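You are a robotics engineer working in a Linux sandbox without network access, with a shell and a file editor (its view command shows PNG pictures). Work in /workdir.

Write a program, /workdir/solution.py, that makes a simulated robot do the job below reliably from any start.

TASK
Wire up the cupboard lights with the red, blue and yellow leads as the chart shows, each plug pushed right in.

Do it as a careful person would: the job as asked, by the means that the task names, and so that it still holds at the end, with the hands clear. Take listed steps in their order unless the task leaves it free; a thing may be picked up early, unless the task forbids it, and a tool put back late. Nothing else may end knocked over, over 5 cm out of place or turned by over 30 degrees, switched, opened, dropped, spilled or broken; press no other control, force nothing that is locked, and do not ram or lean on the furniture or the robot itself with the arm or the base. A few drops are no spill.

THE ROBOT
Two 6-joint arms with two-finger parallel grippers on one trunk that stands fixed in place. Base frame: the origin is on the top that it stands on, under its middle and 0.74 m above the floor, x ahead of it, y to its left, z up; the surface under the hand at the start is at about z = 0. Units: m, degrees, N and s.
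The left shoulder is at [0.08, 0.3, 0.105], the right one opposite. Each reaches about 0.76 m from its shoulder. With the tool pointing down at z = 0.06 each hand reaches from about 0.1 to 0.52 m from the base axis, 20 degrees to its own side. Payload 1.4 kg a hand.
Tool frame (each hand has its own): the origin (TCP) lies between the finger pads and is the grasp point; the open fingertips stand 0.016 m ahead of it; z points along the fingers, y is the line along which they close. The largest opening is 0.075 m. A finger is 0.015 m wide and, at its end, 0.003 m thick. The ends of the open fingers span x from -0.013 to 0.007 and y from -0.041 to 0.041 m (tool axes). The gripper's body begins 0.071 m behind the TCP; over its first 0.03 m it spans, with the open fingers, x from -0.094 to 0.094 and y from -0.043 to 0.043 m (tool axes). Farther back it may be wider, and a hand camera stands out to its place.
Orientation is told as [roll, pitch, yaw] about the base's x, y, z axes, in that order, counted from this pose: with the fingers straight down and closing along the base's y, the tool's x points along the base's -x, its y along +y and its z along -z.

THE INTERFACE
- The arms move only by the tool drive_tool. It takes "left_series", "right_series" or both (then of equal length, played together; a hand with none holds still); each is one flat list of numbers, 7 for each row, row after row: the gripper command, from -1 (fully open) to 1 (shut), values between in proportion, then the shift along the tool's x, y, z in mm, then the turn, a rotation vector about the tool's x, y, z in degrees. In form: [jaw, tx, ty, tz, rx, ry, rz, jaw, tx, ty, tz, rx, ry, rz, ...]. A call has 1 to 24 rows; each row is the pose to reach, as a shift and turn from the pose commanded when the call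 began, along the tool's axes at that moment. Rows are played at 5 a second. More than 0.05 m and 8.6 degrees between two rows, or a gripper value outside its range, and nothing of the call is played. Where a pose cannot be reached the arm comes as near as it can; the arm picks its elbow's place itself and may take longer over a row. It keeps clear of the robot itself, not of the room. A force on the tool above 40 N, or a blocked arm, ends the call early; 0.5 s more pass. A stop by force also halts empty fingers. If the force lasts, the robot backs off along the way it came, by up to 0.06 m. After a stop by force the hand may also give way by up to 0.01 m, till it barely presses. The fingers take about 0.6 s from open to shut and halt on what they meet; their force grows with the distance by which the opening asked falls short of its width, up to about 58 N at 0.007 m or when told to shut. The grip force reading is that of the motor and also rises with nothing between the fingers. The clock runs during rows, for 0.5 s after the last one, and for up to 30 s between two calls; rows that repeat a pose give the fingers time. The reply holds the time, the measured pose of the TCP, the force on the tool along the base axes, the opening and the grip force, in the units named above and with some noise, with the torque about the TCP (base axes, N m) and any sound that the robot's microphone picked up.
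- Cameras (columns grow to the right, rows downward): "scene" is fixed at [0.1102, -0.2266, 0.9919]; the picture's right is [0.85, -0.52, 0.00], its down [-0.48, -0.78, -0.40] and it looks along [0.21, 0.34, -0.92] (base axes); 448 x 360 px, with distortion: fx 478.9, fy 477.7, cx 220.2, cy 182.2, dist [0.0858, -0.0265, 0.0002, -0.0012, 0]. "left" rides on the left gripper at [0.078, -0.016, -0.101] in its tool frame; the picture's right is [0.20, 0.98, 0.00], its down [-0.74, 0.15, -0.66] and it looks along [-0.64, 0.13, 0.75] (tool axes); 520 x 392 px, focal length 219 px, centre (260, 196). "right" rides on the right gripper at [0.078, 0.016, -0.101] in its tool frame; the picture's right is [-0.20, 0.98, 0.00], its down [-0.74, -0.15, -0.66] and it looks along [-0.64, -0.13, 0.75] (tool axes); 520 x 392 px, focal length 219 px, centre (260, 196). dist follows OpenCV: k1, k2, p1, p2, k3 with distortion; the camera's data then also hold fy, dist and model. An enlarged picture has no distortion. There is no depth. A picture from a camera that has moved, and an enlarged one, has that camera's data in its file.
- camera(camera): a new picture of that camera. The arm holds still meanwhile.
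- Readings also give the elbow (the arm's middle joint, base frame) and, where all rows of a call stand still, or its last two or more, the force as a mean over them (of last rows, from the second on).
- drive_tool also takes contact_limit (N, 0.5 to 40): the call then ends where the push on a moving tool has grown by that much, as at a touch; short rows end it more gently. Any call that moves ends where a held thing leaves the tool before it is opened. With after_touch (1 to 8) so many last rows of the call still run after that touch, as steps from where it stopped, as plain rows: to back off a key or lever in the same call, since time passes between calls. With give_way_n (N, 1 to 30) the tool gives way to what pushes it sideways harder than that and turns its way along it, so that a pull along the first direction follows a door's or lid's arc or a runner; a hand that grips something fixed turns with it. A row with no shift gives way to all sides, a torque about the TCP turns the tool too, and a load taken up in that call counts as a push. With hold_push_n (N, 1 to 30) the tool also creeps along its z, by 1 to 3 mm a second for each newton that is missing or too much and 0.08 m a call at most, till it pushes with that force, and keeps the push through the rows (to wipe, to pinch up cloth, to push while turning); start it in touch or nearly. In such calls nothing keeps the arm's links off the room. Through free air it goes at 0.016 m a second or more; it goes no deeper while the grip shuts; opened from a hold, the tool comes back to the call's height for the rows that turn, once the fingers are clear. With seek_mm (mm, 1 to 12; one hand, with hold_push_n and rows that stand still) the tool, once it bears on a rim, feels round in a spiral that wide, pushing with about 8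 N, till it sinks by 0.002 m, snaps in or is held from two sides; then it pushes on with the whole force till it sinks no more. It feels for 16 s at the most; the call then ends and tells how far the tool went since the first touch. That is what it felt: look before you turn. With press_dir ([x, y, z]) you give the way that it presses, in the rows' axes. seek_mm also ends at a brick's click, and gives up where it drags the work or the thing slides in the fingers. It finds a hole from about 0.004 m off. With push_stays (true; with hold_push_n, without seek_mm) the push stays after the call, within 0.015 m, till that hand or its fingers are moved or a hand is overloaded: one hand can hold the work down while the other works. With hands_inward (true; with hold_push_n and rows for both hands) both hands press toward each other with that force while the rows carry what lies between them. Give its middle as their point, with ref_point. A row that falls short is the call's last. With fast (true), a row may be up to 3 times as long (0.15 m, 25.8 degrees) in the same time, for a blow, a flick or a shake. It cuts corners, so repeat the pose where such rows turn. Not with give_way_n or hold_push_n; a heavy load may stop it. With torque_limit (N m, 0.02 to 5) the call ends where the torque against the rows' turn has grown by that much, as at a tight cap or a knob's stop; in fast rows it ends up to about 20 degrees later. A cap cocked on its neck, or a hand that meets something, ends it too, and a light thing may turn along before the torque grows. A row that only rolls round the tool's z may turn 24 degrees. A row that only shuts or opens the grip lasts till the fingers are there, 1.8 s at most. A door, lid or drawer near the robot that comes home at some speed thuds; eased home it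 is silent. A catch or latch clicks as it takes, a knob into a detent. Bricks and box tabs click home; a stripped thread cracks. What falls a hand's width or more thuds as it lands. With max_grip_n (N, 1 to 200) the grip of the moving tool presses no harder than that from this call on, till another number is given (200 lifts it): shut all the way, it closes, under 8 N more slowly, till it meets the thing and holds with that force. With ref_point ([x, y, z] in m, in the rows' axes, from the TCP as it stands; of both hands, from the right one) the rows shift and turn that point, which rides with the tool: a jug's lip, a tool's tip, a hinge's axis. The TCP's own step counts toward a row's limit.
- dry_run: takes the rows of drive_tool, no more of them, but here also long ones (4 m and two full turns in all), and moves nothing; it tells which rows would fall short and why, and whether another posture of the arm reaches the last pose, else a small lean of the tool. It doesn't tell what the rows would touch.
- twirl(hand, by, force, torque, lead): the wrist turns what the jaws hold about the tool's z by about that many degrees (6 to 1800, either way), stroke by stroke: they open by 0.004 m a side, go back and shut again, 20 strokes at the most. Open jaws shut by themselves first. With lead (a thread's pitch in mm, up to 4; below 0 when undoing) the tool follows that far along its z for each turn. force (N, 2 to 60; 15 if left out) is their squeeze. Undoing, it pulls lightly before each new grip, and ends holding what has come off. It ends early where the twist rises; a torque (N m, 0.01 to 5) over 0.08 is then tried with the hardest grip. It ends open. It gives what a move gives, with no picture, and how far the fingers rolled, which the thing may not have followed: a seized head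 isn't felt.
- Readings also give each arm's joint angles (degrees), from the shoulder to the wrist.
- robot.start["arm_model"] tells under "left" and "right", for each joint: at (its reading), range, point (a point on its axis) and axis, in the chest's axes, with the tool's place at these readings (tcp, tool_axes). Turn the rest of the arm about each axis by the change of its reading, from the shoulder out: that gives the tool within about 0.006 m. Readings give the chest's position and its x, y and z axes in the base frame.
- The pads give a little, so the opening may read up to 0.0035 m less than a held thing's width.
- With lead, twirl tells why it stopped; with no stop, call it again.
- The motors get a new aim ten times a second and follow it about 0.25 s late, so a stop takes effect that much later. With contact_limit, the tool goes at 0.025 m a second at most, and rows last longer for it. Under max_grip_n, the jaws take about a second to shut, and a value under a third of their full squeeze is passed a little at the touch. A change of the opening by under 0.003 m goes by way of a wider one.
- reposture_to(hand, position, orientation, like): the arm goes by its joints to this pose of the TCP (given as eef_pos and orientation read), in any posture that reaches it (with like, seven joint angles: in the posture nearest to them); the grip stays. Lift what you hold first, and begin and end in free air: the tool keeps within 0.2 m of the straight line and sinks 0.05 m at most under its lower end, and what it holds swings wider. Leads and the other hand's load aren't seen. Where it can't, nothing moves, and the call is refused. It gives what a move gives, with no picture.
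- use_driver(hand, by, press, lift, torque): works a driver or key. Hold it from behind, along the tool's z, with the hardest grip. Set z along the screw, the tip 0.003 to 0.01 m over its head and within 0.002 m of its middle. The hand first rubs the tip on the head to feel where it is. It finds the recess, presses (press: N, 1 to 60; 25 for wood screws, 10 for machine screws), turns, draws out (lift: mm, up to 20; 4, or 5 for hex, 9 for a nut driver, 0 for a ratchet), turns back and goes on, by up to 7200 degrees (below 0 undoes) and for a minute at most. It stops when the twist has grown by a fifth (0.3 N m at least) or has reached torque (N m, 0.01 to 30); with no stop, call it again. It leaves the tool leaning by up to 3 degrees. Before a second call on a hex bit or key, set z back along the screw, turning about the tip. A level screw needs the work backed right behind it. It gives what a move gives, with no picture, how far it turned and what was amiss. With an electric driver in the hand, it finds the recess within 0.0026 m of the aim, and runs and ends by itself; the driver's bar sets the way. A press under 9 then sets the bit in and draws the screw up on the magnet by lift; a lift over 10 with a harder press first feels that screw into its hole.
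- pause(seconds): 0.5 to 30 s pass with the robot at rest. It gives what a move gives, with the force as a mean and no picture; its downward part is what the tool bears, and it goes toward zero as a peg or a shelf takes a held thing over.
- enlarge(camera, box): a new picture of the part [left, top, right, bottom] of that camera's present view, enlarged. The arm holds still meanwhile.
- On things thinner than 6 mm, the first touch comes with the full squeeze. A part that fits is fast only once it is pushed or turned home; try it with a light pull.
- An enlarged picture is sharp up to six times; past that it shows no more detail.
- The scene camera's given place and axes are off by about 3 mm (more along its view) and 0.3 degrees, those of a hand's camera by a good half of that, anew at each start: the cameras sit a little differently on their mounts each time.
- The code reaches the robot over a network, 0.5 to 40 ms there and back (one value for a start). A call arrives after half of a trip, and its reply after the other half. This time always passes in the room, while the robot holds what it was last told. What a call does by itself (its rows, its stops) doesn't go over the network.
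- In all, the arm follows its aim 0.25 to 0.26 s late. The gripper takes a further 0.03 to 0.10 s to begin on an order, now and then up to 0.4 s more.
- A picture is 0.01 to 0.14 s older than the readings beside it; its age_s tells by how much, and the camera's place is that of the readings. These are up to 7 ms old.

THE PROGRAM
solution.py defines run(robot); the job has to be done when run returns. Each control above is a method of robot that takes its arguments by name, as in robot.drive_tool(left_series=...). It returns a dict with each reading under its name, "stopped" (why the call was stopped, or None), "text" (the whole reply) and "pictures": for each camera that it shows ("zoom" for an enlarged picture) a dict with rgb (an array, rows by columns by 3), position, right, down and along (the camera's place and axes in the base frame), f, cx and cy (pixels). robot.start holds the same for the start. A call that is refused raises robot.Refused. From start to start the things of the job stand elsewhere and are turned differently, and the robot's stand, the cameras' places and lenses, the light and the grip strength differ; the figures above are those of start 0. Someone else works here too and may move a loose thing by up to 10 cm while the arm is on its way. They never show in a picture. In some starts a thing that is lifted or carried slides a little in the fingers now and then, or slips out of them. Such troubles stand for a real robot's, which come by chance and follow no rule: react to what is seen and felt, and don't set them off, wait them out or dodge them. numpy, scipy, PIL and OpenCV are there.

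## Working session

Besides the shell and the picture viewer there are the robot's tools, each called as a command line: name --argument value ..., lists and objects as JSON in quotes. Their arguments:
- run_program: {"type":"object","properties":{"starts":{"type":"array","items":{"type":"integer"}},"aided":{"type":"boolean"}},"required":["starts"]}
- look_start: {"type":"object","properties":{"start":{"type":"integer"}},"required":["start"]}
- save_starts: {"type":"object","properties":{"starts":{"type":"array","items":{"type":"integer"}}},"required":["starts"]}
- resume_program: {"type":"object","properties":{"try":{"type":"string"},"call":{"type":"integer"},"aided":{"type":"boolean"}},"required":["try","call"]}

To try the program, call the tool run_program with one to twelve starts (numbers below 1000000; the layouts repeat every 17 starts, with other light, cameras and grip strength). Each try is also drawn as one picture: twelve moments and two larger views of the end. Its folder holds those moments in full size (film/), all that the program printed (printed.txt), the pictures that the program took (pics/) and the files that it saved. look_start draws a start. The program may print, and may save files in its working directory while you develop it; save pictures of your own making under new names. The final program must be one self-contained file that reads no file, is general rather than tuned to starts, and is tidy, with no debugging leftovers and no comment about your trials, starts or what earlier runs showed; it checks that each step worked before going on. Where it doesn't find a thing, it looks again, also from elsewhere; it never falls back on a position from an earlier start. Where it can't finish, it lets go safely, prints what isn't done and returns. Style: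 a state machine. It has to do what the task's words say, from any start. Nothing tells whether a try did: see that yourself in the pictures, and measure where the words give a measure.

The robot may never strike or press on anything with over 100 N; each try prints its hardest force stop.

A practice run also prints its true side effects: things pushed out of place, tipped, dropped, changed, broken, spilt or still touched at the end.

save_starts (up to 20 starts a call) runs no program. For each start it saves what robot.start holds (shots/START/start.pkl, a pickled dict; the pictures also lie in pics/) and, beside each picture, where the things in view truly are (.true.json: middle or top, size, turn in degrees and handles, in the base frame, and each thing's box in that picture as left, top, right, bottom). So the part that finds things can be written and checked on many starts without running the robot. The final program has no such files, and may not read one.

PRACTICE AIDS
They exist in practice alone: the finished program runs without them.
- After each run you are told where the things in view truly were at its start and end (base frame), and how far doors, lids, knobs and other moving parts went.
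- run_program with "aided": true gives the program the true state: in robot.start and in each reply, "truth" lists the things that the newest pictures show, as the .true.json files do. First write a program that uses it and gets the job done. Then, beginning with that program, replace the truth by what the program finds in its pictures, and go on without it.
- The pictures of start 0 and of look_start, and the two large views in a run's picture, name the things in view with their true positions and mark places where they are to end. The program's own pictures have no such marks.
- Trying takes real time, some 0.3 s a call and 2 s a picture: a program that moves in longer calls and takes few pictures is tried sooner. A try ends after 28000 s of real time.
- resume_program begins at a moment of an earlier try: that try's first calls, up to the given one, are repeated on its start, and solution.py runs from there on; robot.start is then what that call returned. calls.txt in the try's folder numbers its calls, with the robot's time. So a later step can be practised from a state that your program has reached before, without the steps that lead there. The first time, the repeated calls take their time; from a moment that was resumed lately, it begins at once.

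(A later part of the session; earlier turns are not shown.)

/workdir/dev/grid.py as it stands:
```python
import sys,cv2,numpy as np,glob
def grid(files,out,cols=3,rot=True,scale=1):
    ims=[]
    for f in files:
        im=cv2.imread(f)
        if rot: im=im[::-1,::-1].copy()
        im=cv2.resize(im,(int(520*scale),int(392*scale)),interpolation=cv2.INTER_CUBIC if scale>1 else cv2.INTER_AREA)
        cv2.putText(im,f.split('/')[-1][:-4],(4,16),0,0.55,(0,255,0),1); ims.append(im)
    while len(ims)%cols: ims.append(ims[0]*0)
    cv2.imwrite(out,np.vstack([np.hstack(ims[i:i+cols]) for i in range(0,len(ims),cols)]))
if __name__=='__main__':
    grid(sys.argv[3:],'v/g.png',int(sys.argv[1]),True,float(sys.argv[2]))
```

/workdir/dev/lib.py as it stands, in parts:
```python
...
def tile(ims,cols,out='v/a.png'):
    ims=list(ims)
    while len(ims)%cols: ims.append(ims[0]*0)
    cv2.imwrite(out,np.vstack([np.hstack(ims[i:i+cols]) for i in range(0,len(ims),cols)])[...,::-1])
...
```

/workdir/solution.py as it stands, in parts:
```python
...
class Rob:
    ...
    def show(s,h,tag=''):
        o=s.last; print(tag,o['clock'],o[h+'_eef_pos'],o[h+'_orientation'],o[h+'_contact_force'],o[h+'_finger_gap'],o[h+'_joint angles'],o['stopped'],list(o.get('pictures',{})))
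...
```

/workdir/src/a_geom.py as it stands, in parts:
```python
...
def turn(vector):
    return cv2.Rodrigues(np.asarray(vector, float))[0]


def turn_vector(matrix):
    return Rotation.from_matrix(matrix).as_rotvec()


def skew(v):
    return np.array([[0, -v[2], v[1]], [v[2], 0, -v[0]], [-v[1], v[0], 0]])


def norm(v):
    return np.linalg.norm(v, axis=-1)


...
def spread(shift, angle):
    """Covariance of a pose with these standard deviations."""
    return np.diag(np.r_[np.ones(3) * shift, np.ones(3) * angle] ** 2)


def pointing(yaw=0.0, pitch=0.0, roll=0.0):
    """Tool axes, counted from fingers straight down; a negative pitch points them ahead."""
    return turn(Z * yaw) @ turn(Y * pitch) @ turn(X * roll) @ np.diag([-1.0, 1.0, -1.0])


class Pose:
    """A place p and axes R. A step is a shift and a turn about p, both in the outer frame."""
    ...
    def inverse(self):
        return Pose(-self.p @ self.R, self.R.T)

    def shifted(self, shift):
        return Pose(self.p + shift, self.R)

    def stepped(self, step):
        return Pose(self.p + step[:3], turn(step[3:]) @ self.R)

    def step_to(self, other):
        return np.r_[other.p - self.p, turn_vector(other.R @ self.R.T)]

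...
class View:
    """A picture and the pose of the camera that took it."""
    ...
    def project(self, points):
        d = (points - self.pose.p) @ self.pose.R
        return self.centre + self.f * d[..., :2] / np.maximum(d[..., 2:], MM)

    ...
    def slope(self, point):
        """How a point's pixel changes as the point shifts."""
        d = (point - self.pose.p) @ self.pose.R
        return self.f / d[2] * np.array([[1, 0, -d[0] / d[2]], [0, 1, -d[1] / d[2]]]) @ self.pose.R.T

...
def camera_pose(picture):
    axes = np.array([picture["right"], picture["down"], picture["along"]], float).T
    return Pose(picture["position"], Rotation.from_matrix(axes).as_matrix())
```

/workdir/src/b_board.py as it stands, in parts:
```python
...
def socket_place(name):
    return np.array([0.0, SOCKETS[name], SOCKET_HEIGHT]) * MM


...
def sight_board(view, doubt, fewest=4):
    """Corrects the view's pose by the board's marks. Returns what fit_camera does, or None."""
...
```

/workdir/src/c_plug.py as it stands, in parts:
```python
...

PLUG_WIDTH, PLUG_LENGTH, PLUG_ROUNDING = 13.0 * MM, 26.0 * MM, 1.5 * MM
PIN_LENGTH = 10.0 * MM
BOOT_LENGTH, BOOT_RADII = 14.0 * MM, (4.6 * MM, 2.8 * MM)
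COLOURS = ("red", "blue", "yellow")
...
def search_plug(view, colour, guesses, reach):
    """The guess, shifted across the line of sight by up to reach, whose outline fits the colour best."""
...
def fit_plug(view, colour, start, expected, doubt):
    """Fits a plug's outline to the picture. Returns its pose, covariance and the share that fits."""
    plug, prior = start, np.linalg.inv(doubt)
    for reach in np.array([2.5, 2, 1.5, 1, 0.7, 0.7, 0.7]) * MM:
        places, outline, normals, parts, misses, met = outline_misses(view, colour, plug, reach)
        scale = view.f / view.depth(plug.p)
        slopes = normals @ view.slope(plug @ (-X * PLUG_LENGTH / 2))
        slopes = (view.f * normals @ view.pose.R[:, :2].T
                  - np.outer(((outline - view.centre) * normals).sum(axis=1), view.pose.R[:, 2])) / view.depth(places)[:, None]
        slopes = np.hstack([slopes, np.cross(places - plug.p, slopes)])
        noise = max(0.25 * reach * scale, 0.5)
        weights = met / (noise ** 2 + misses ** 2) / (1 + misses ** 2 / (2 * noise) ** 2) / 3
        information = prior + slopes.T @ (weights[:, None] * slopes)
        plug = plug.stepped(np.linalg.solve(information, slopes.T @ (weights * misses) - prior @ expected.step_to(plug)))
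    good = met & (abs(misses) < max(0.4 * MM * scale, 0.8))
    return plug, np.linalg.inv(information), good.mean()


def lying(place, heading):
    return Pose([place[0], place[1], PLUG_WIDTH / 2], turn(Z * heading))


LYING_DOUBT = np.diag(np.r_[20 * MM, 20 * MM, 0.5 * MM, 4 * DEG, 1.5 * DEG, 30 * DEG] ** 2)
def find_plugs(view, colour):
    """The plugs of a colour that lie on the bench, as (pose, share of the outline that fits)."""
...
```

View /workdir/v/g.png

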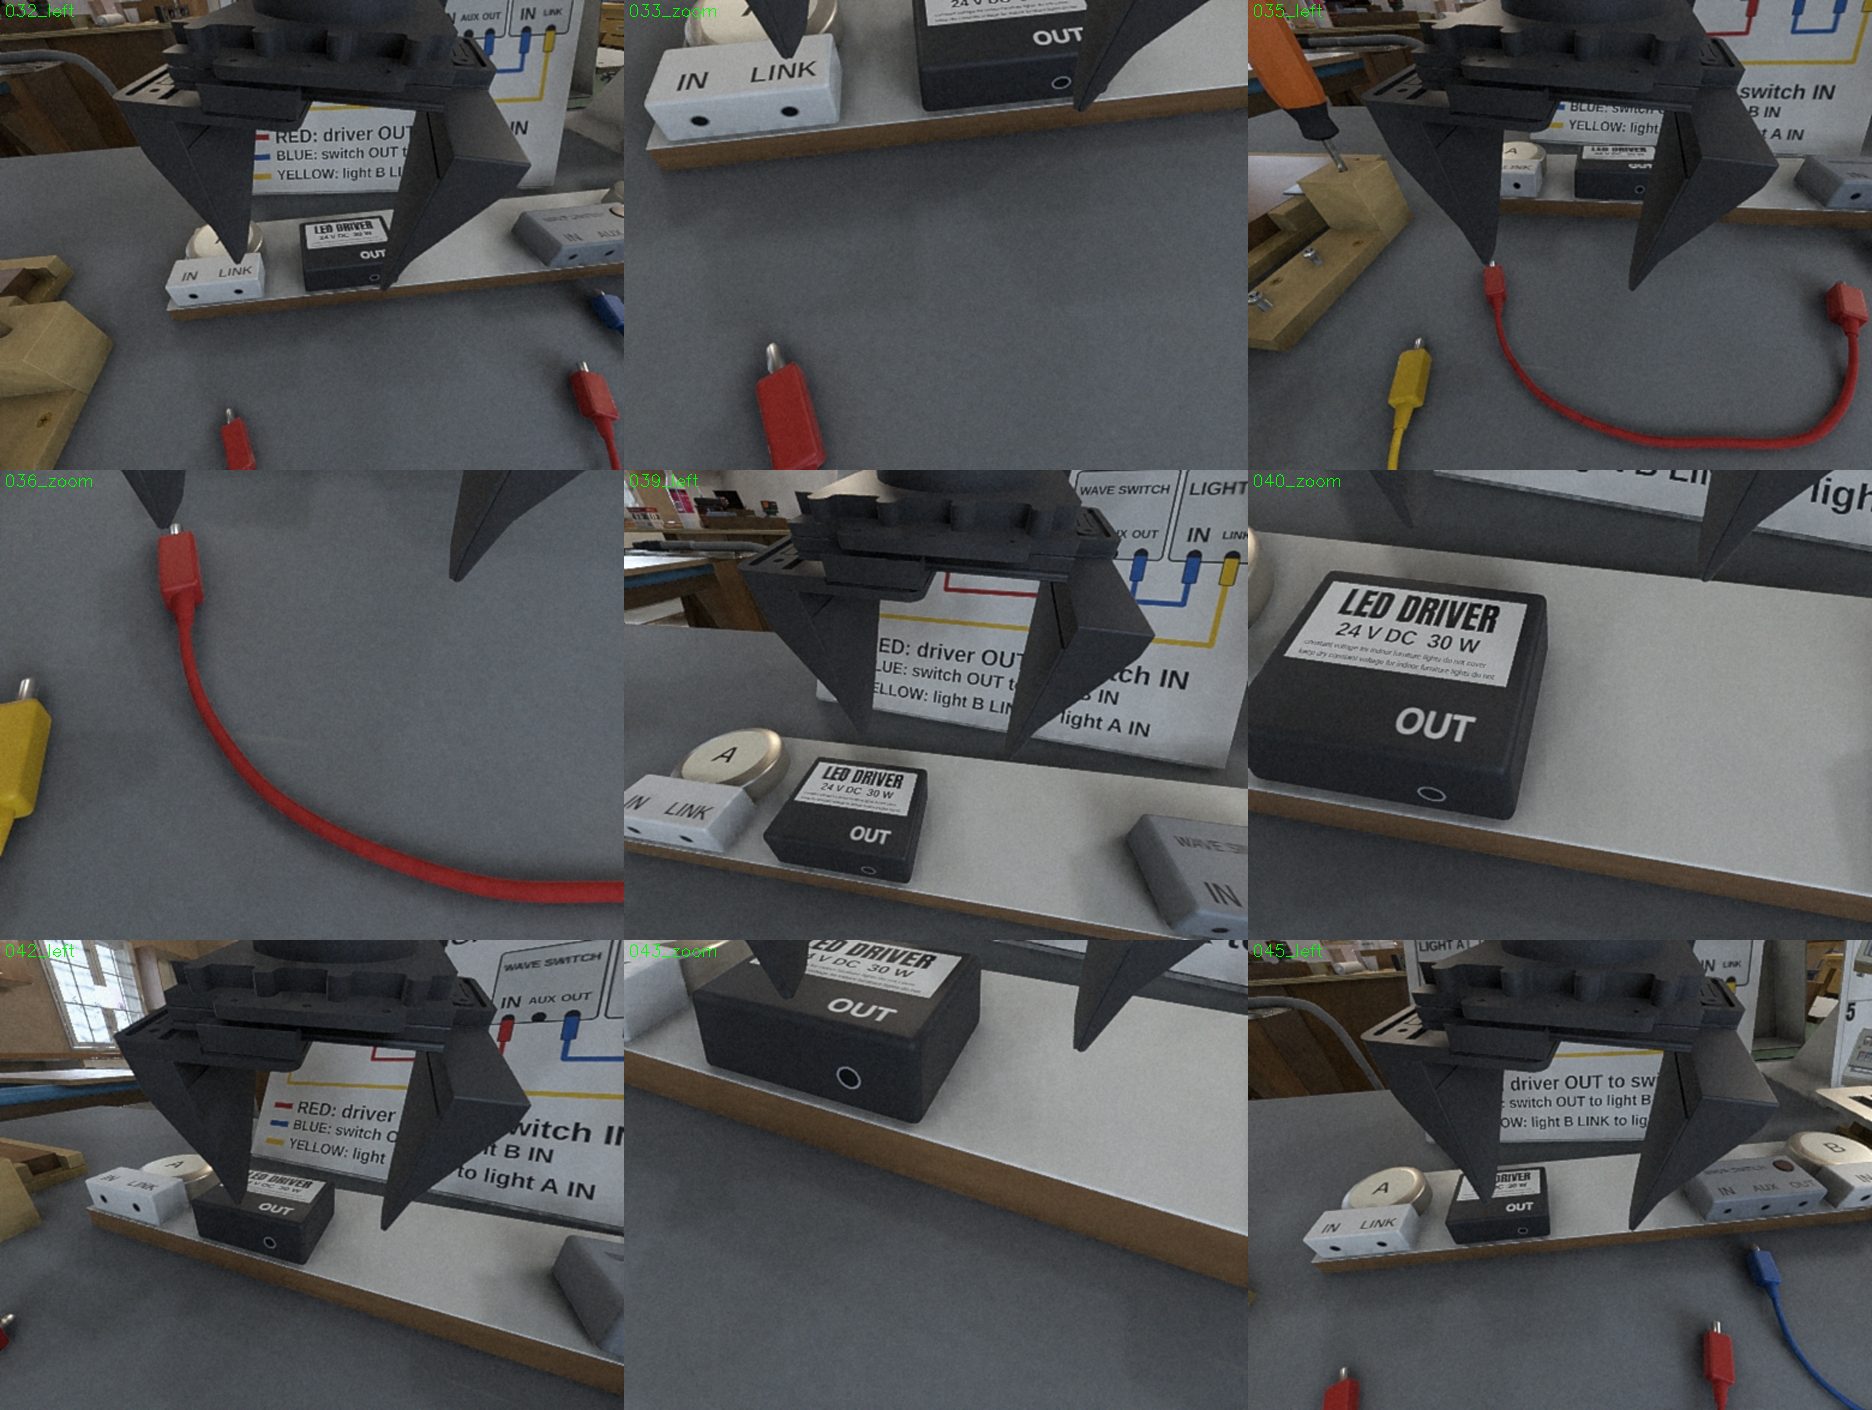

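```bash
cd /workdir && python3 - <<'E'
import re
s=open('src/c_plug.py').read()
s=s.replace("13.0 * MM, 26.0 * MM, 1.5 * MM","13.0 * MM, 25.0 * MM, 1.6 * MM").replace("PIN_LENGTH = 10.0","PIN_LENGTH = 9.0").replace("14.0 * MM, (4.6 * MM, 2.8 * MM)","12.0 * MM, (4.4 * MM, 2.5 * MM)")
s=s.replace("        slopes = normals @ view.slope(plug @ (-X * PLUG_LENGTH / 2))\n","")
open('src/c_plug.py','w').write(s)
E
cat > src/d_arm.py <<'E'


# ---------------------------------------------------------------- the arms

JOINTS = [0, 1, 3, 4, 5, 6]
LAG_UP = np.array([0.33, 0.85, 0.75, 1.4, 0.95, 1.55]) * DEG  # how far a rising joint trails its command
LAG_DOWN = np.array([0.33, 1.1, 0.75, 1.7, 0.95, 1.55]) * DEG
OFFSET_DOUBT = np.array([1.0, 1.0, 1.2, 2.0, 2.0, 2.0]) * DEG  # of the joints' readings: what stays ...
SLACK_DOUBT = np.array([0.3, 0.15, 0.2, 0.45, 0.45, 0.45]) * DEG  # ... and what changes as they move
WIDEST = 75 * MM


class Chain:
    """An arm's kinematics in the robot's base frame."""

    def __init__(self, model, chest):
        self.zero = np.array(model["at"])[JOINTS] * DEG
        self.limits = np.array(model["range"])[JOINTS] * DEG
        self.points = np.array(model["point"])[JOINTS] + chest
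        self.axes = np.array(model["axis"])[JOINTS]
        self.axes /= norm(self.axes)[:, None]
        self.tool = Pose(np.add(model["tcp"], chest), Rotation.from_matrix(np.array(model["tool_axes"]).T).as_matrix())

    def links(self, joints):
        link = Pose(np.zeros(3))
        for point, axis, angle in zip(self.points, self.axes, joints - self.zero):
            R = turn(axis * angle)
            link = link @ Pose(point - R @ point, R)
            yield link

    def pose(self, joints):
        return list(self.links(joints))[-1] @ self.tool

    def slopes(self, joints, place):
        """How a pose at this place, which rides with the tool, steps as each joint turns."""
        links = list(self.links(joints))
        points = np.array([link @ point for link, point in zip(links, self.points)])
        axes = np.array([link.R @ axis for link, axis in zip(links, self.axes)])
        return np.vstack([np.cross(axes, place - points).T, axes.T])

    def solve(self, goal, joints):
        for _ in range(40):
            pose = self.pose(joints)
            slopes = self.slopes(joints, pose.p)
            change = np.linalg.solve(slopes.T @ slopes + 1e-6 * np.eye(6), slopes.T @ pose.step_to(goal))
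            joints = joints + change / max(1, abs(change).max() / (15 * DEG))
            if abs(change).max() < 1e-5:
                break
        return joints

    def margin(self, joints):
        return min((joints - self.limits[:, 0]).min(), (self.limits[:, 1] - joints).min())


class Calibration:
    """A Kalman filter for the base's pose in the board's frame and the errors of the joint readings."""

    def __init__(self, base):
        self.base = base
        self.errors = np.zeros(24)  # for each hand: six offsets, then six slacks
        doubt = np.r_[25 * MM, 25 * MM, 1 * MM, 0.2 * DEG, 0.2 * DEG, 4 * DEG, np.tile(np.r_[OFFSET_DOUBT, SLACK_DOUBT], 2)]
        self.doubt = np.diag(doubt ** 2)

    def joint_errors(self, side):
        return self.errors.reshape(2, 2, 6)[side].sum(axis=0)

    def loosen(self, side, travel):
        kept = 0.9 * np.exp(-abs(travel) / (3 * DEG))
        scale, slack = np.ones(30), slice(12 + 12 * side, 18 + 12 * side)
        scale[slack] = kept
        self.errors *= scale[6:]
        self.doubt *= np.outer(scale, scale)
        self.doubt[slack, slack] += np.diag((1 - kept ** 2) * SLACK_DOUBT ** 2)

    def camera(self, arm):
        """The pose of an arm's camera, and how it steps with the filter's state."""
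        joints = arm.joints + self.joint_errors(arm.side)
        camera = arm.chain.pose(joints) @ arm.mount
        pose = self.base @ camera
        slopes = np.zeros((6, 30))
        slopes[:, :6] = np.eye(6)
        slopes[:3, 3:6] = -skew(pose.p)
        by_joint = np.kron(np.eye(2), self.base.R) @ arm.chain.slopes(joints, camera.p)
        slopes[:, 6 + 12 * arm.side:18 + 12 * arm.side] = np.tile(by_joint, 2)
        return pose, slopes

    def learn(self, arm, seen, information, gradient):
        """Takes in a sighting, which put the arm's camera at the pose seen."""
        base, errors, change = self.base, self.errors, np.zeros(30)
        for _ in range(3):
            pose, slopes = self.camera(arm)
            gain = self.doubt @ slopes.T @ np.linalg.inv(np.eye(6) + information @ slopes @ self.doubt @ slopes.T)
            change = gain @ (gradient - information @ (seen.step_to(pose) - slopes @ change))
            self.base, self.errors = Pose(change[:3], turn(change[3:6])) @ base, errors + change[6:]
        doubt = self.doubt - gain @ information @ slopes @ self.doubt
        self.doubt = (doubt + doubt.T) / 2


class Arm:
    """One arm with its gripper and camera. Its goals and poses are in the board's frame."""

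    def __init__(self, robot, hand, calibration):
        self.robot, self.hand, self.side, self.calibration = robot, hand, HANDS.index(hand), calibration
        self.chain = Chain(robot.start["arm_model"][hand], robot.start["chest position"])
        self.joints = self.chain.zero
        self.read(robot.start)
        self.aim = self.joints  # the joint angles last commanded
        self.opening = WIDEST
        self.picture = robot.start["pictures"][hand]
        self.mount = self.chain.pose(self.joints).inverse() @ camera_pose(self.picture)

    def read(self, reply):
        roll, pitch, yaw = np.array(reply[self.hand + "_orientation"]) * DEG
        tool = Pose(reply[self.hand + "_eef_pos"], pointing(yaw, pitch, roll))
        joints = self.chain.solve(tool, np.array(reply[self.hand + "_joint angles"])[JOINTS] * DEG)
        self.calibration.loosen(self.side, joints - self.joints)
        self.joints, self.reply = joints, reply
        self.gap = reply[self.hand + "_finger_gap"]
        self.force = self.calibration.base.R @ reply[self.hand + "_contact_force"]

    @property
    def pose(self):
        return self.calibration.base @ self.chain.pose(self.joints + self.calibration.joint_errors(self.side))

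    def readings_at(self, goal):
        """What the joints will read with the tool at the goal."""
        errors = self.calibration.joint_errors(self.side)
        return self.chain.solve(self.calibration.base.inverse() @ goal, self.joints + errors) - errors

    def drive(self, aims, **options):
        """Commands these joint angles in turn. Returns whether they were all played."""
        for first in range(0, len(aims), 24):
            origin, rows = self.chain.pose(self.aim).inverse(), []
            for aim in aims[first:first + 24]:
                row = origin @ self.chain.pose(aim)
                rows += [1 - 2 * self.opening / WIDEST, *row.p / MM, *turn_vector(row.R) / DEG]
            reply = self.robot.drive_tool(**{self.hand + "_series": [float(n) for n in rows]}, **options)
            self.read(reply)
            if reply["stopped"] or "out of reach" in reply["text"]:
                self.aim = self.joints
                return False
            self.aim = aim
        return True

    def lag(self, travel, now):
        """How far the command must lead joints that travel so far."""
        return np.where(abs(travel) < 0.04 * DEG, now, np.where(travel > 0, LAG_UP, -LAG_DOWN))

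    def move(self, *goals, stride=25 * MM, **options):
        """Goes through the goals on straight lines."""
        aims, pose, joints, lag = [], self.pose, self.joints, self.aim - self.joints
        for goal in goals:
            step = pose.step_to(goal)
            count = int(max(norm(step[:3]) / stride, norm(step[3:]) / (5 * DEG))) + 1
            for share in np.arange(1, count + 1) / count:
                ahead = self.readings_at(pose.stepped(step * share))
                lag = self.lag(ahead - joints, lag)
                joints = ahead
                aims.append(joints + lag)
            pose = goal
        return self.drive(self.playable(aims + aims[-1:]), **options)

    def playable(self, aims):
        """The aims, with more put between those that are too far apart for one row."""
        rows = []
        for start, end in zip([self.aim] + aims, aims):
            step = self.chain.pose(start).step_to(self.chain.pose(end))
            count = int(max(norm(step[:3]) / (45 * MM), norm(step[3:]) / (8 * DEG))) + 1
            rows += [start + (end - start) * k / count for k in range(1, count + 1)]
        return rows

    def settle(self, goal, point=np.zeros(3), within=0.3 * MM):
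        """Brings a point of the tool to where it is at the goal, with the first three joints."""
        for _ in range(5):
            miss = goal @ point - self.pose @ point
            if norm(miss) < within:
                break
            slopes = self.chain.slopes(self.joints, self.chain.pose(self.joints) @ point)[:3, :3]
            travel = np.r_[np.linalg.solve(slopes, miss @ self.calibration.base.R), np.zeros(3)]
            lag = self.aim - self.joints
            needed = self.lag(travel, lag)
            lag = np.where(lag / needed > 0.6, lag, 0.8 * needed)
            lag = np.where(abs(travel) < 0.04 * DEG, self.aim - self.joints, lag)
            if not self.drive(self.playable([self.joints + travel + lag] * 2)):
                break

    def grip(self, opening, rows=3, **options):
        self.opening = opening
        return self.drive([self.aim] * rows, **options)

    def view(self, picture):
        """The picture as a view, its pose set right by the board's marks where they show."""
        pose, slopes = self.calibration.camera(self)
        view = View(picture, pose)
        sighting = sight_board(view, slopes @ self.calibration.doubt @ slopes.T)
        if sighting:
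            self.calibration.learn(self, view.pose, *sighting)
            view.pose = self.calibration.camera(self)[0]
        return view

    def look(self):
        return self.view(self.robot.camera(camera=self.hand)["pictures"][self.hand])

    def zoom(self, place, width):
        """An enlarged view round a place, so many pixels of the whole picture wide."""
        whole = View(self.picture, self.calibration.camera(self)[0])
        half = whole.size * width / whole.size[0] / 2
        middle = np.clip(whole.project(place), half, whole.size - half)
        box = [int(round(n)) for n in (*middle - half, *middle + half)]
        return self.view(self.robot.enlarge(camera=self.hand, box=box)["pictures"]["zoom"])
E
cat > dev/logger.py <<'E'


import pickle as _pickle, time as _time, traceback as _tb
np.set_printoptions(precision=2, suppress=True, linewidth=200)
class _Logged:
    def __init__(s, robot):
        s._r = robot; s.start = robot.start; s.Refused = robot.Refused; s.log = [('start', {}, robot.start)]
    def __getattr__(s, name):
        f = getattr(s._r, name)
        def call(**k):
            o = f(**k); s.log.append((name, k, o)); return o
        return call
    def save(s): _pickle.dump(s.log, open('log.pkl', 'wb'))
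_run = run
def run(robot):
    r = _Logged(robot); globals()['LOG'] = r.log
    try: _run(r)
    except Exception: print(_tb.format_exc())
    finally:
        r.save(); _pickle.dump(globals().get('NOTES', []), open('notes.pkl', 'wb'))
E
cat > dev/x1.py <<'E'

NOTES=[]
def tell(a,tag):
    p=a.pose; e=Rotation.from_matrix(p.R@np.diag([-1.,1,-1])).as_euler('xyz',degrees=True)
    print(len(LOG)-1,tag,p.p/MM,e,'F',a.force,'lag',(a.aim-a.joints)/DEG,'gap %.1f'%(a.gap/MM),a.reply[a.hand+'_grasp_force'],a.reply['stopped'],[l for l in a.reply['text'].split('\n') if ':' not in l or 'ound' in l])
def note(v,**k): NOTES.append(dict(call=len(LOG)-1,pose=(v.pose.p,v.pose.R),**{n:(p.p,p.R) for n,p in k.items()}))
def run(robot):
    cal=Calibration(Pose([-.38,-.07,0]))
    L,R=[Arm(robot,h,cal) for h in HANDS]
    for a in (L,R): print(a.hand,a.view(a.picture).marks,cal.base.p,cal.base.heading/DEG)
    truth={}
    sc=robot.camera(camera='scene')
    for a,colour,sock,sel in ((L,'red','driver OUT',max),(R,'red','switch IN',min),(R,'blue','switch OUT',max)):
        ts=[t for t in sc['truth'] if t['name']==colour+' plug'] if isinstance(sc['truth'],list) else [t for t in sc['truth']['things'] if t['name']==colour+' plug']
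        t=sel(ts,key=lambda t:t['centre'][1]); place=cal.base@np.array(t['centre'])
        a.opening=34*MM
        a.move(Pose([place[0]-.03,place[1],.08],pointing(0,-10*DEG))); tell(a,'over')
        v=a.look(); ps=find_plugs(v,colour); print(v.marks,place,[(p.p/MM,p.heading/DEG,s) for p,s in ps])
        plug=min(ps,key=lambda p:norm(p[0].p-place))[0]
        if abs(plug.heading)>1.6: plug=Pose(plug@(-X*.025),turn(Z*(plug.heading+np.pi)))
        def grasp(plug,h):
            Rt=pointing(plug.heading,-20*DEG); tip=plug@(-X*14*MM); tip[2]=h
            return Pose(tip-Rt@[-.003,0,.016],Rt)
        for h in (40*MM,18*MM,3.5*MM):
            g=grasp(plug,h); a.move(g); tell(a,'moved %s'%(g.p/MM)); a.settle(g); tell(a,'settled')
            v=a.look(); tell(a,'seen %d'%v.marks)
            v=a.zoom(plug@(-X*.015),130)
            s,gs=search_plug(v,colour,[plug],6*MM); st=lying(v.hit(v.project(gs.p),6.5*MM),gs.heading)
            plug,_,sh=fit_plug(v,colour,st,st,LYING_DOUBT); print('   plug',plug.p/MM,plug.heading/DEG,sh,s); note(v,plug=plug)
        held=a.pose.inverse()@plug
        a.grip(0); tell(a,'gripped')
        def inhand(held):
            exp=a.pose@held
            v=a.zoom(exp@(-X*.012),110); exp=a.pose@held
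            s,gs=search_plug(v,colour,[exp],5*MM)
            plug,P,sh=fit_plug(v,colour,gs,exp,spread(3*MM,5*DEG)); note(v,plug=plug)
            h=a.pose.inverse()@plug
            print('   held',h.p/MM,turn_vector(h.R@held0.R.T)/DEG,'%.2f %.2f'%(s,sh),np.sqrt(np.diag(P))/np.r_[[MM]*3,[DEG]*3],'board',plug.p/MM,turn_vector(plug.R)/DEG,v.marks)
            return h
        held0=held; print('   held0',held.p/MM)
        v=a.look(); tell(a,'seen %d'%v.marks); held=inhand(held)
        a.move(a.pose.shifted(Z*.03)); tell(a,'lifted'); a.look(); held=inhand(held)
        hole=socket_place(sock)
        def at(x): return Pose(hole+X*x)@held.inverse()
        a.move(at(-.035).shifted(Z*.01),at(-.025)); tell(a,'near'); v=a.look(); tell(a,'seen %d'%v.marks); held=inhand(held)
        for x in (-17,-13,-13):
            a.move(at(x*MM)); tell(a,'moved');a.settle(at(x*MM),held@(X*PIN_LENGTH)); tell(a,'settled'); v=a.look(); tell(a,'seen %d'%v.marks); held=inhand(held)
        g=at(-.013); q0=a.readings_at(g); q1=a.readings_at(at(0)); lag=np.where(q1>q0,LAG_UP,-LAG_DOWN)*np.array([0,1,1,1,0,0])+(a.aim-a.joints)*np.array([1,0,0,0,1,1]); qs=a.joints
        for x in (0,3,6,9,12,15,18,22,26,31,36):
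            a.drive([qs+(q1-q0)*x/13+lag]*2); tell(a,'push %d'%x); v=a.look(); held=inhand(held)
            if (a.pose@held).p[0]>-.5*MM and x>20: break
        a.drive([a.joints]*2); tell(a,'relaxed'); v=a.look(); held=inhand(held)
        a.grip(24*MM); tell(a,'opened'); v=a.look(); held=inhand(held); plug=a.pose@held
        a.move(a.pose.shifted(Z*.04-X*.01)); tell(a,'up'); v=a.look(); inhand(a.pose.inverse()@plug)
        a.move(Pose([-.12,.22 if a is L else -.2,.11],pointing(0,-5*DEG)))
E
cat > mk.sh <<'E'
#!/bin/sh
cd /workdir; cat src/[a-y]_*.py "$@" dev/logger.py > solution.py; python3 -c "import ast;ast.parse(open('solution.py').read())"
E
chmod +x mk.sh; ./mk.sh dev/x1.py; python3 -c "
import pickle
l=pickle.load(open('runs/005_start8/log.pkl','rb')); print(type(l[0][2].get('truth')))"
```

```text
<class 'list'>
```

run_program --starts '[14]' --aided true

```text
start 14: the program ran to its end; ended at 185 s after 302 calls; force stops 0; side effects: none; picture: runs/006_start14/film.png
truly, at the start (base frame, m): red link lead middle [0.221, 0.145, 0.003]; red plug middle [0.278, 0.257, 0.007], turned -139.0 degrees; red plug middle [0.283, 0.032, 0.007], turned 147.0 degrees; blue link lead middle [0.265, -0.057, 0.003]; blue plug middle [0.335, -0.032, 0.007], turned -165.0 degrees; blue plug middle [0.297, -0.127, 0.007], turned 116.0 degrees; yellow link lead middle [0.182, 0.018, 0.002]; yellow plug middle [0.212, 0.281, 0.007], turned -133.0 degrees; yellow plug middle [0.332, -0.197, 0.007], turned 166.0 degrees; steel face plate middle [0.472, -0.297, 0.04], turned -92.0 degrees; orange cross screwdriver middle [0.341, 0.395, 0.093], turned 0.0 degrees; grid frame middle [0.297, -0.297, 0.04], turned -88.0 degrees; brown fuse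 carrier middle [0.457, -0.421, 0.016], turned -90.0 degrees; red fuse carrier middle [0.457, -0.465, 0.016], turned -90.0 degrees; brown fuse carrier middle [0.513, -0.465, 0.016], turned -90.0 degrees; wiring chart middle [0.633, 0.073, 0.133], turned -97.0 degrees
truly, at the end (base frame, m): red link lead middle [0.284, 0.026, 0.003]; red plug middle [0.344, 0.138, 0.007], turned -124.0 degrees; red plug middle [0.351, -0.074, 0.007], turned 132.0 degrees; blue link lead middle [0.276, -0.114, 0.003]; blue plug middle [0.338, -0.085, 0.007], turned -153.0 degrees; blue plug middle [0.326, -0.166, 0.007], turned 139.0 degrees; yellow link lead middle [0.182, 0.018, 0.002]; yellow plug middle [0.212, 0.281, 0.007], turned -133.0 degrees; yellow plug middle [0.332, -0.197, 0.007], turned 166.0 degrees; orange cross screwdriver middle [0.341, 0.395, 0.093], turned 0.0 degrees; grid frame middle [0.297, -0.297, 0.04], turned -88.0 degrees; steel face plate middle [0.472, -0.297, 0.04], turned -92.0 degrees; brown fuse carrier middle [0.457, -0.421, 0.016], turned -90.0 degrees; red fuse carrier middle [0.513, -0.421, 0.016], turned -90.0 degrees; red fuse carrier middle [0.457, -0.465, 0.016], turned -90.0 degrees; brown fuse carrier middle [0.513, -0.465, 0.016], turned -90.0 degrees
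ap 24.4 54.0 None []
   held [-27.12 -11.19  29.97] [ 2.67 -4.8   2.36] 0.74 0.54 [1.1  0.22 0.73 1.03 2.79 0.54] board [ -10.94 -146.23   26.12] [-1.46  2.4  -1.79] 0
278 push 18 [ -44.07 -137.74   48.35] [  2.11 -12.81   1.25] F [-6.62 -3.24 -1.33] lag [-0.55  0.75 -1.02 -1.03  0.8  -0.43] gap 24.4 54.3 None []
   held [-26.97 -11.22  29.88] [ 2.46 -4.13  2.64] 0.75 0.53 [1.1  0.21 0.75 1.03 2.83 0.54] board [ -11.02 -147.03   24.94] [-1.31  3.88 -1.75] 0
281 push 22 [ -43.63 -137.97   47.99] [  2.1  -12.2    1.41] F [-8.11 -2.33 -1.75] lag [-0.74  0.87 -1.23 -1.48  1.08 -0.5 ] gap 24.4 53.6 None []
   held [-27.   -11.29  29.91] [ 2.3  -4.27  2.84] 0.74 0.53 [1.13 0.19 0.78 1.02 2.93 0.55] board [ -11.03 -147.25   24.16] [-1.2   4.37 -1.67] 0
284 push 26 [ -43.31 -138.61   46.97] [  1.94 -11.48   1.64] F [-7.82 -2.83 -0.74] lag [-0.89  0.87 -1.4  -1.98  1.34 -0.53] gap 24.4 53.8 None []
   held [-26.92 -11.33  29.82] [ 2.33 -3.97  3.03] 0.75 0.53 [1.14 0.19 0.8  1.01 3.03 0.57] board [ -11.06 -147.65   22.89] [-1.33  5.39 -1.67] 0
287 push 31 [ -42.75 -138.86   47.65] [  2.03 -10.49   1.83] F [-7.61 -2.13 -1.14] lag [-0.99  0.96 -1.33 -2.93  1.93 -0.54] gap 24.4 54.0 None []
   held [-26.83 -11.31  29.72] [ 2.29 -4.01  3.06] 0.73 0.52 [1.11 0.21 0.82 1.02 2.84 0.56] board [ -11.14 -147.67   23.15] [-1.29  6.32 -1.42] 0
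290 push 36 [ -42.45 -139.39   47.3 ] [ 1.97 -9.5   2.16] F [-9.81 -2.21 -1.26] lag [-1.11  0.99 -1.4  -3.75  2.45 -0.46] gap 24.4 53.8 None []
   held [-26.91 -11.55  29.81] [ 2.54 -3.9   3.54] 0.73 0.53 [1.14 0.22 0.86 1.05 3.16 0.59] board [ -10.95 -148.35   22.11] [-1.5   7.43 -1.65] 0
293 relaxed [ -43.95 -138.46   47.68] [ 2.12 -9.22  2.39] F [-0.51 -0.7  -0.  ] lag [-0.1  -0.04  0.11 -0.24  0.28  0.07] gap 24.4 53.5 None []
   held [-26.8  -11.29  29.65] [ 2.55 -4.02  2.98] 0.74 0.52 [1.1  0.18 0.84 1.01 2.9  0.55] board [ -11.3  -148.16   22.28] [-1.65  7.39 -1.07] 0
296 opened [ -43.28 -138.81   47.49] [ 2.04 -9.39  2.37] F [-0.9  -0.69 -0.6 ] lag [-0.19 -0.04  0.11 -0.24  0.28  0.09] gap 23.7 0.0 None []
   held [-26.79 -13.73  29.25] [ 2.88 -4.02  1.96] 0.14 0.07 [2.99 1.15 2.93 4.35 4.76 2.71] board [ -11.15 -150.58   22.58] [-2.25  7.27 -0.19] 0
299 up [ -55.2  -140.31   89.6 ] [ 1.55 -9.1   1.44] F [-0.   -1.71 -2.19] lag [ 0.2  -0.85 -0.54  0.48  0.61  0.6 ] gap 23.7 0.1 None []
   held [-32.37 -12.11  72.49] [ 0.88 -3.96  1.21] 0.17 0.11 [3.   1.05 2.96 4.33 4.87 2.43] board [ -11.26 -150.35   22.9 ] [-0.95  7.73 -0.03] 0
```

```bash
cd /workdir && head -70 runs/006_start14/printed.txt | cut -c1-230
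```

```text
left 11 [-0.39 -0.05 -0.  ] -2.6092340602516844
right 5 [-0.37 -0.07 -0.  ] -0.5403366082297956
2 over [-121.    188.59   82.16] [ -0.28 -11.59   1.02] F [3.31 0.87 2.6 ] lag [ 0.28 -0.27  0.66 -0.9   0.67  0.74] gap 33.7 0.1 None []
6 [-0.09  0.19  0.01] [(array([-85.79, 197.06,   6.41]), np.float64(20.66014753277081), np.float64(0.9245283018867925))]
4 moved [-106.65  189.19   54.01] [-102.24  187.91   56.29] [ -1.06 -20.97  21.84] F [3.3  0.57 2.1 ] lag [ 0.44 -0.79  0.9  -0.98  0.79  0.85] gap 33.7 0.0 None []
9 settled [-107.82  189.62   52.7 ] [ -1.16 -21.29  22.33] F [ 0.81  1.29 -2.  ] lag [ 0.55 -0.98 -0.78 -0.47  0.51  0.38] gap 33.7 0.0 None []
10 seen 4 [-107.98  190.46   52.16] [ -0.92 -21.35  22.16] F [ 0.81  1.29 -2.  ] lag [ 0.55 -0.98 -0.78 -0.47  0.51  0.38] gap 33.7 0.0 None []
   plug [-86.25 197.05   6.23] 22.567006370689146 0.8585858585858586 0.8342435
12 moved [-106.84  188.5    32.01] [-104.41  189.     28.74] [ -0.16 -20.11  23.31] F [0.21 0.7  2.  ] lag [ 0.65  0.1   0.41 -0.55  0.88  1.21] gap 33.7 0.0 None []
17 settled [-107.98  188.13   30.33] [ -1.08 -21.46  23.84] F [-2.79  1.53 -0.6 ] lag [ 0.07  0.55 -0.78 -0.18  0.41  0.42] gap 33.7 0.1 None []
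18 seen 0 [-107.98  188.13   30.33] [ -1.08 -21.46  23.84] F [-2.79  1.53 -0.6 ] lag [ 0.07  0.55 -0.78 -0.18  0.41  0.42] gap 33.7 0.1 None []
   plug [-85.79 197.66   6.34] 23.131676025420276 0.43333333333333335 0.68242186
20 moved [-106.29  188.9    17.51] [-105.77  187.95   17.98] [ -0.21 -19.95  22.46] F [-0.41 -1.3   1.8 ] lag [-0.35  0.87  0.84 -1.59 -0.58 -0.88] gap 33.7 0.0 None []
23 settled [-106.39  189.02   17.33] [ -0.6  -20.23  22.37] F [-0.71 -1.4   2.9 ] lag [-0.22  0.63  0.92 -1.01 -0.3  -0.32] gap 33.7 0.1 None []
24 seen 0 [-106.39  189.02   17.33] [ -0.6  -20.23  22.37] F [-0.71 -1.4   2.9 ] lag [-0.22  0.63  0.92 -1.01 -0.3  -0.32] gap 33.7 0.1 None []
   plug [-85.07 199.14   6.53] 23.424097755901226 0.3764705882352941 0.627907
26 gripped [-106.68  188.92   16.94] [ -0.51 -20.13  22.27] F [-0.21 -1.3   2.5 ] lag [-0.27  0.51  0.92 -1.03 -0.31 -0.31] gap 11.8 54.0 None []
   held0 [-18.37   1.44  18.27]
27 seen 0 [-106.68  188.92   16.94] [ -0.51 -20.13  22.27] F [-0.21 -1.3   2.5 ] lag [-0.27  0.51  0.92 -1.03 -0.31 -0.31] gap 11.8 54.0 None []
   held [-19.52   0.43  20.87] [ 0.36 -2.4   2.58] 0.36 0.29 [1.36 1.1  1.89 2.3  3.54 1.17] board [-83.16 198.82   4.06] [ 2.6  -2.42 20.86] 0
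29 lifted [-107.7   190.18   48.71] [ -0.61 -20.22  22.47] F [-1.01 -1.49 -2.3 ] lag [ 0.01 -0.51 -0.73  0.94 -0.26 -0.2 ] gap 11.8 53.1 None []
   held [-20.01   0.22  21.49] [ 1.21 -2.54  3.2 ] 0.35 0.25 [1.37 1.18 1.89 2.28 3.47 1.16] board [-83.48 200.19  35.46] [ 1.98 -2.8  20.16] 0
32 near [-50.01  85.43  42.49] [ -2.34 -17.18   1.69] F [-4.79  1.15 -2.7 ] lag [-0.27  0.84 -1.07 -0.98 -0.4  -0.42] gap 11.8 53.7 None []
33 seen 8 [-49.33  85.2   42.61] [ -1.73 -17.3    1.49] F [-4.79  1.15 -2.7 ] lag [-0.27  0.84 -1.07 -0.98 -0.4  -0.42] gap 11.8 53.7 None []
   held [-20.64   0.84  22.39] [ 1.17 -3.04  2.06] 0.45 0.38 [1.56 0.56 1.95 1.46 3.79 0.94] board [-22.97  86.05  27.36] [-0.07 -0.68 -0.07] 0
35 moved [-47.56  89.05  43.76] [ -1.49 -15.64   0.6 ] F [-5.19  1.34 -0.6 ] lag [-0.07  1.11 -1.13  0.68 -0.42 -0.44] gap 11.8 53.5 None []
40 settled [-43.64  88.02  44.61] [ -1.7  -15.5    0.76] F [-3.    0.42 -2.  ] lag [-0.12  0.88 -0.95  0.37 -0.24 -0.29] gap 11.8 54.0 None []
41 seen 6 [-43.96  87.79  44.76] [ -1.49 -15.57   0.58] F [-3.    0.42 -2.  ] lag [-0.12  0.88 -0.95  0.37 -0.24 -0.29] gap 11.8 54.0 None []
   held [-22.62   1.75  25.  ] [ 0.03 -3.86  1.64] 0.49 0.47 [1.37 0.33 1.1  1.37 2.44 0.57] board [-15.46  89.18  26.71] [ 1.08  0.26 -0.15] 0
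43 moved [-40.09  84.88  46.63] [ -3.29 -16.01   1.38] F [-0.5 -0.9 -2.1] lag [-0.15 -1.08 -0.91 -1.1  -0.58 -0.36] gap 11.8 53.9 None []
48 settled [-40.64  86.77  46.31] [ -3.74 -16.38   1.58] F [-4.69  1.74 -1.7 ] lag [-0.06  0.73 -0.86 -0.37 -0.36 -0.09] gap 11.8 54.5 None []
49 seen 7 [-40.95  87.12  46.28] [ -3.58 -16.39   1.5 ] F [-4.69  1.74 -1.7 ] lag [-0.06  0.73 -0.86 -0.37 -0.36 -0.09] gap 11.8 54.5 None []
   held [-23.6    2.06  26.06] [-0.55 -4.41  1.66] 0.54 0.44 [1.34 0.4  2.   1.45 3.9  0.69] board [-10.95  88.33  27.86] [-0.37 -1.14  0.39] 0
51 moved [-48.2   87.17  46.53] [ -3.04 -14.1   -0.34] F [-3.69  1.63 -1.8 ] lag [ 0.3   0.96 -1.14  0.62 -0.29 -0.38] gap 11.8 53.8 None []
56 settled [-41.1   86.96  49.97] [ -3.38 -14.58   0.12] F [-0.7  -0.69 -3.  ] lag [-0.06 -0.83 -0.91  0.37 -0.22 -0.16] gap 11.8 53.6 None []
57 seen 8 [-40.85  87.04  49.54] [ -3.19 -14.61   0.1 ] F [-0.7  -0.69 -3.  ] lag [-0.06 -0.83 -0.91  0.37 -0.22 -0.16] gap 11.8 53.6 None []
   held [-24.3    2.33  26.79] [-1.11 -4.62  1.6 ] 0.57 0.56 [1.3  0.25 0.9  1.31 2.61 0.5 ] board [-10.55  87.93  29.66] [ 0.5   0.44 -0.67] 0
59 push 0 [-42.87  88.08  49.13] [ -2.93 -14.     0.11] F [-3.3   0.02 -1.5 ] lag [-0.03  0.72 -0.66  0.77 -0.2  -0.21] gap 11.8 54.3 None []
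   held [-24.46   2.31  26.98] [-0.83 -4.64  1.61] 0.56 0.54 [1.28 0.26 0.89 1.26 2.45 0.5 ] board [-12.86  89.17  29.08] [ 0.53  1.04 -0.75] 0
62 push 3 [-42.92  88.87  49.07] [ -2.71 -13.78   0.05] F [-4.7   0.23 -1.11] lag [-0.19  1.05 -1.09  0.59 -0.32 -0.38] gap 11.8 54.3 None []
   held [-24.68   2.46  27.32] [-1.02 -4.86  1.52] 0.61 0.60 [1.31 0.26 0.9  1.3  2.67 0.51] board [-12.23  89.87  28.45] [ 0.79  0.97 -0.58] 0
65 push 6 [-40.48  87.96  48.95] [ -2.68 -13.81  -0.16] F [-5.1  -0.26 -1.21] lag [-0.41  1.05 -1.13  0.56 -0.42 -0.41] gap 11.8 53.9 None []
   held [-24.67   2.38  27.31] [-0.64 -4.69  1.53] 0.63 0.60 [1.27 0.25 0.88 1.23 2.49 0.49] board [-10.12  88.95  28.26] [ 0.54  1.2  -0.88] 0
68 push 9 [-37.85  88.    48.66] [ -2.67 -13.76  -0.15] F [-4.89  1.54 -0.81] lag [-0.43  1.07 -1.21  0.62 -0.43 -0.42] gap 11.8 54.3 None []
   held [-24.46   2.3   27.06] [-0.48 -4.47  1.54] 0.60 0.57 [1.28 0.25 0.88 1.25 2.44 0.47] board [-7.4  88.99 28.21] [ 0.44  1.42 -0.94] 0
71 push 12 [-33.83  88.6   48.78] [ -2.63 -13.75  -0.15] F [-4.8   0.14 -1.01] lag [-0.27  0.95 -1.03  0.55 -0.39 -0.27] gap 11.8 54.1 None []
   held [-24.22   2.22  26.74] [-0.48 -4.23  1.55] 0.58 0.59 [1.28 0.25 0.89 1.28 2.37 0.47] board [-3.98 89.43 28.64] [ 0.45  1.7  -0.97] 0
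74 push 15 [-31.94  88.41  48.77] [ -2.53 -13.51  -0.27] F [-4.09  1.03 -1.9 ] lag [-0.38  0.92 -0.98  0.29 -0.4  -0.3 ] gap 11.8 53.7 None []
   held [-24.     2.21  26.62] [-0.32 -3.82  1.39] 0.66 0.61 [1.25 0.25 0.87 1.17 2.3  0.45] board [-2.42 89.09 28.43] [ 0.31  2.35 -0.96] 0
77 push 18 [-30.94  88.    47.52] [ -2.59 -12.98  -0.36] F [-5.59  1.64 -1.31] lag [-0.46  0.78 -1.07  0.05 -0.17 -0.33] gap 11.8 53.8 None []
   held [-24.     2.22  26.52] [-0.61 -3.98  1.45] 0.67 0.62 [1.24 0.24 0.87 1.21 2.43 0.45] board [-1.77 88.95 27.09] [ 0.61  2.74 -1.07] 0
80 push 22 [-31.    87.78  47.05] [ -2.51 -12.14  -0.59] F [-5.78  1.84 -1.91] lag [-0.68  0.78 -1.11 -0.69  0.08 -0.43] gap 11.8 53.9 None []
   held [-24.37   2.27  27.24] [-0.39 -4.3   1.65] 0.73 0.63 [1.21 0.23 0.88 1.19 2.33 0.43] board [-1.57 88.22 25.43] [ 0.43  3.24 -1.45] 0
83 push 26 [-30.12  87.78  47.14] [ -2.71 -11.51  -0.62] F [-7.79  1.56 -1.51] lag [-0.7   0.93 -1.19 -1.28  0.44 -0.41] gap 11.8 54.0 None []
   held [-24.71   2.41  27.65] [-0.86 -4.22  1.67] 0.73 0.67 [1.25 0.22 0.94 1.28 2.56 0.44] board [-0.54 88.4  24.97] [ 0.72  3.97 -1.47] 0
86 push 31 [-28.85  87.99  47.53] [ -2.89 -10.56  -0.7 ] F [-7.2   0.15  0.19] lag [-0.71  0.97 -1.06 -2.24  0.91 -0.4 ] gap 11.8 53.8 None []
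   held [-24.81   2.45  27.77] [-0.76 -4.36  1.61] 0.75 0.67 [1.25 0.22 0.97 1.31 2.65 0.43] board [ 0.29 88.57 24.84] [ 0.47  4.79 -1.58] 0
89 relaxed [-29.91  87.26  48.05] [ -2.99 -10.44  -0.73] F [-0.7  -0.49  0.5 ] lag [-0.1   0.08 -0.01 -0.11  0.11 -0.11] gap 11.8 54.1 None []
   held [-24.94   2.46  27.88] [-0.73 -4.68  1.68] 0.74 0.67 [1.27 0.22 0.98 1.31 2.57 0.42] board [ 0.19 88.29 25.03] [ 0.39  4.47 -1.65] 0
92 opened [-29.34  87.74  47.96] [ -2.95 -10.51  -0.72] F [-0.8   0.21  0.9 ] lag [-0.08  0.06  0.   -0.11  0.12 -0.09] gap 24.1 0.0 None []
   held [-18.66   3.78  29.78] [ 1.48 -9.82  7.62] 0.57 0.70 [1.31 0.15 1.19 1.57 3.49 0.85] board [-5.47 89.8  21.72] [-0.27 -0.94 -7.74] 0
95 up [-40.3   88.    91.18] [ -2.66 -10.63   0.19] F [ 1.11  1.09 -1.2 ] lag [ 0.15 -0.76 -0.33  0.58  0.45  0.49] gap 24.1 0.0 None []
   held [-20.64   2.77  72.92] [  2.67 -16.19  12.03] 0.98 0.93 [1.2  0.15 1.49 1.3  3.35 0.75] board [-6.07 88.94 22.74] [ -0.04  -7.53 -10.71] 0
99 over [-123.7   -43.58   79.52] [-0.8  -9.57 -0.47] F [-2.64 -5.68 -1.6 ] lag [ 0.33  1.21 -1.38  0.72  0.87  1.16] gap 34.0 0.1 None []
7 [-0.09 -0.04  0.01] [(array([-16.83, 103.87,   6.55]), np.float64(-175.45095753098485), np.float64(0.46987951807228917)), (array([-81.28, -38.15,   6.32]), np.float64(-2.7189321850862163), np.float64(0.9622641509433962))]
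101 moved [-103.54  -37.09   54.01] [-103.08  -33.51   53.35] [  1.17 -19.87  -4.05] F [3.16 4.96 1.  ] lag [ 0.36 -1.19  0.55 -0.81  0.92  0.55] gap 34.0 0.2 None []
106 settled [-104.33  -38.17   52.46] [  0.88 -20.05  -4.26] F [-1.36 -5.19 -1.39] lag [ 0.12  0.69 -0.95 -0.49  0.58  0.37] gap 34.0 0.0 None []
107 seen 7 [-102.83  -39.96   51.11] [  0.39 -20.34  -4.05] F [-1.36 -5.19 -1.39] lag [ 0.12  0.69 -0.95 -0.49  0.58  0.37] gap 34.0 0.0 None []
   plug [-81.81 -38.33   6.18] -3.521880082162552 0.91 1.0
109 moved [-104.05  -36.96   32.01] [-105.34  -32.03   32.69] [  1.1  -20.03  -3.58] F [ 0.59 -0.8   0.91] lag [ 0.01  0.93  0.65 -0.83 -0.58  0.28] gap 34.0 0.0 None []
```

```bash
cd /workdir && ls runs/006_start14/pics | head -40 | tr '\n' ' '; python3 dev/grid.py 4 0.9 $(ls runs/006_start14/pics/*.png | grep -v scene | sed -n '3,22p')
```

```text
000_left.json 000_left.png 000_right.json 000_right.png 000_scene.json 000_scene.png 001_scene.json 001_scene.png 003_left.json 003_left.png 011_left.json 011_left.png 012_zoom.json 012_zoom.png 020_left.json 020_left.png 021_zoom.json 021_zoom.png 027_left.json 027_left.png 028_zoom.json 028_zoom.png 030_left.json 030_left.png 031_zoom.json 031_zoom.png 033_left.json 033_left.png 034_zoom.json 034_zoom.png 037_left.json 037_left.png 038_zoom.json 038_zoom.png 046_left.json 046_left.png 047_zoom.json 047_zoom.png 055_left.json 055_left.png 
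```

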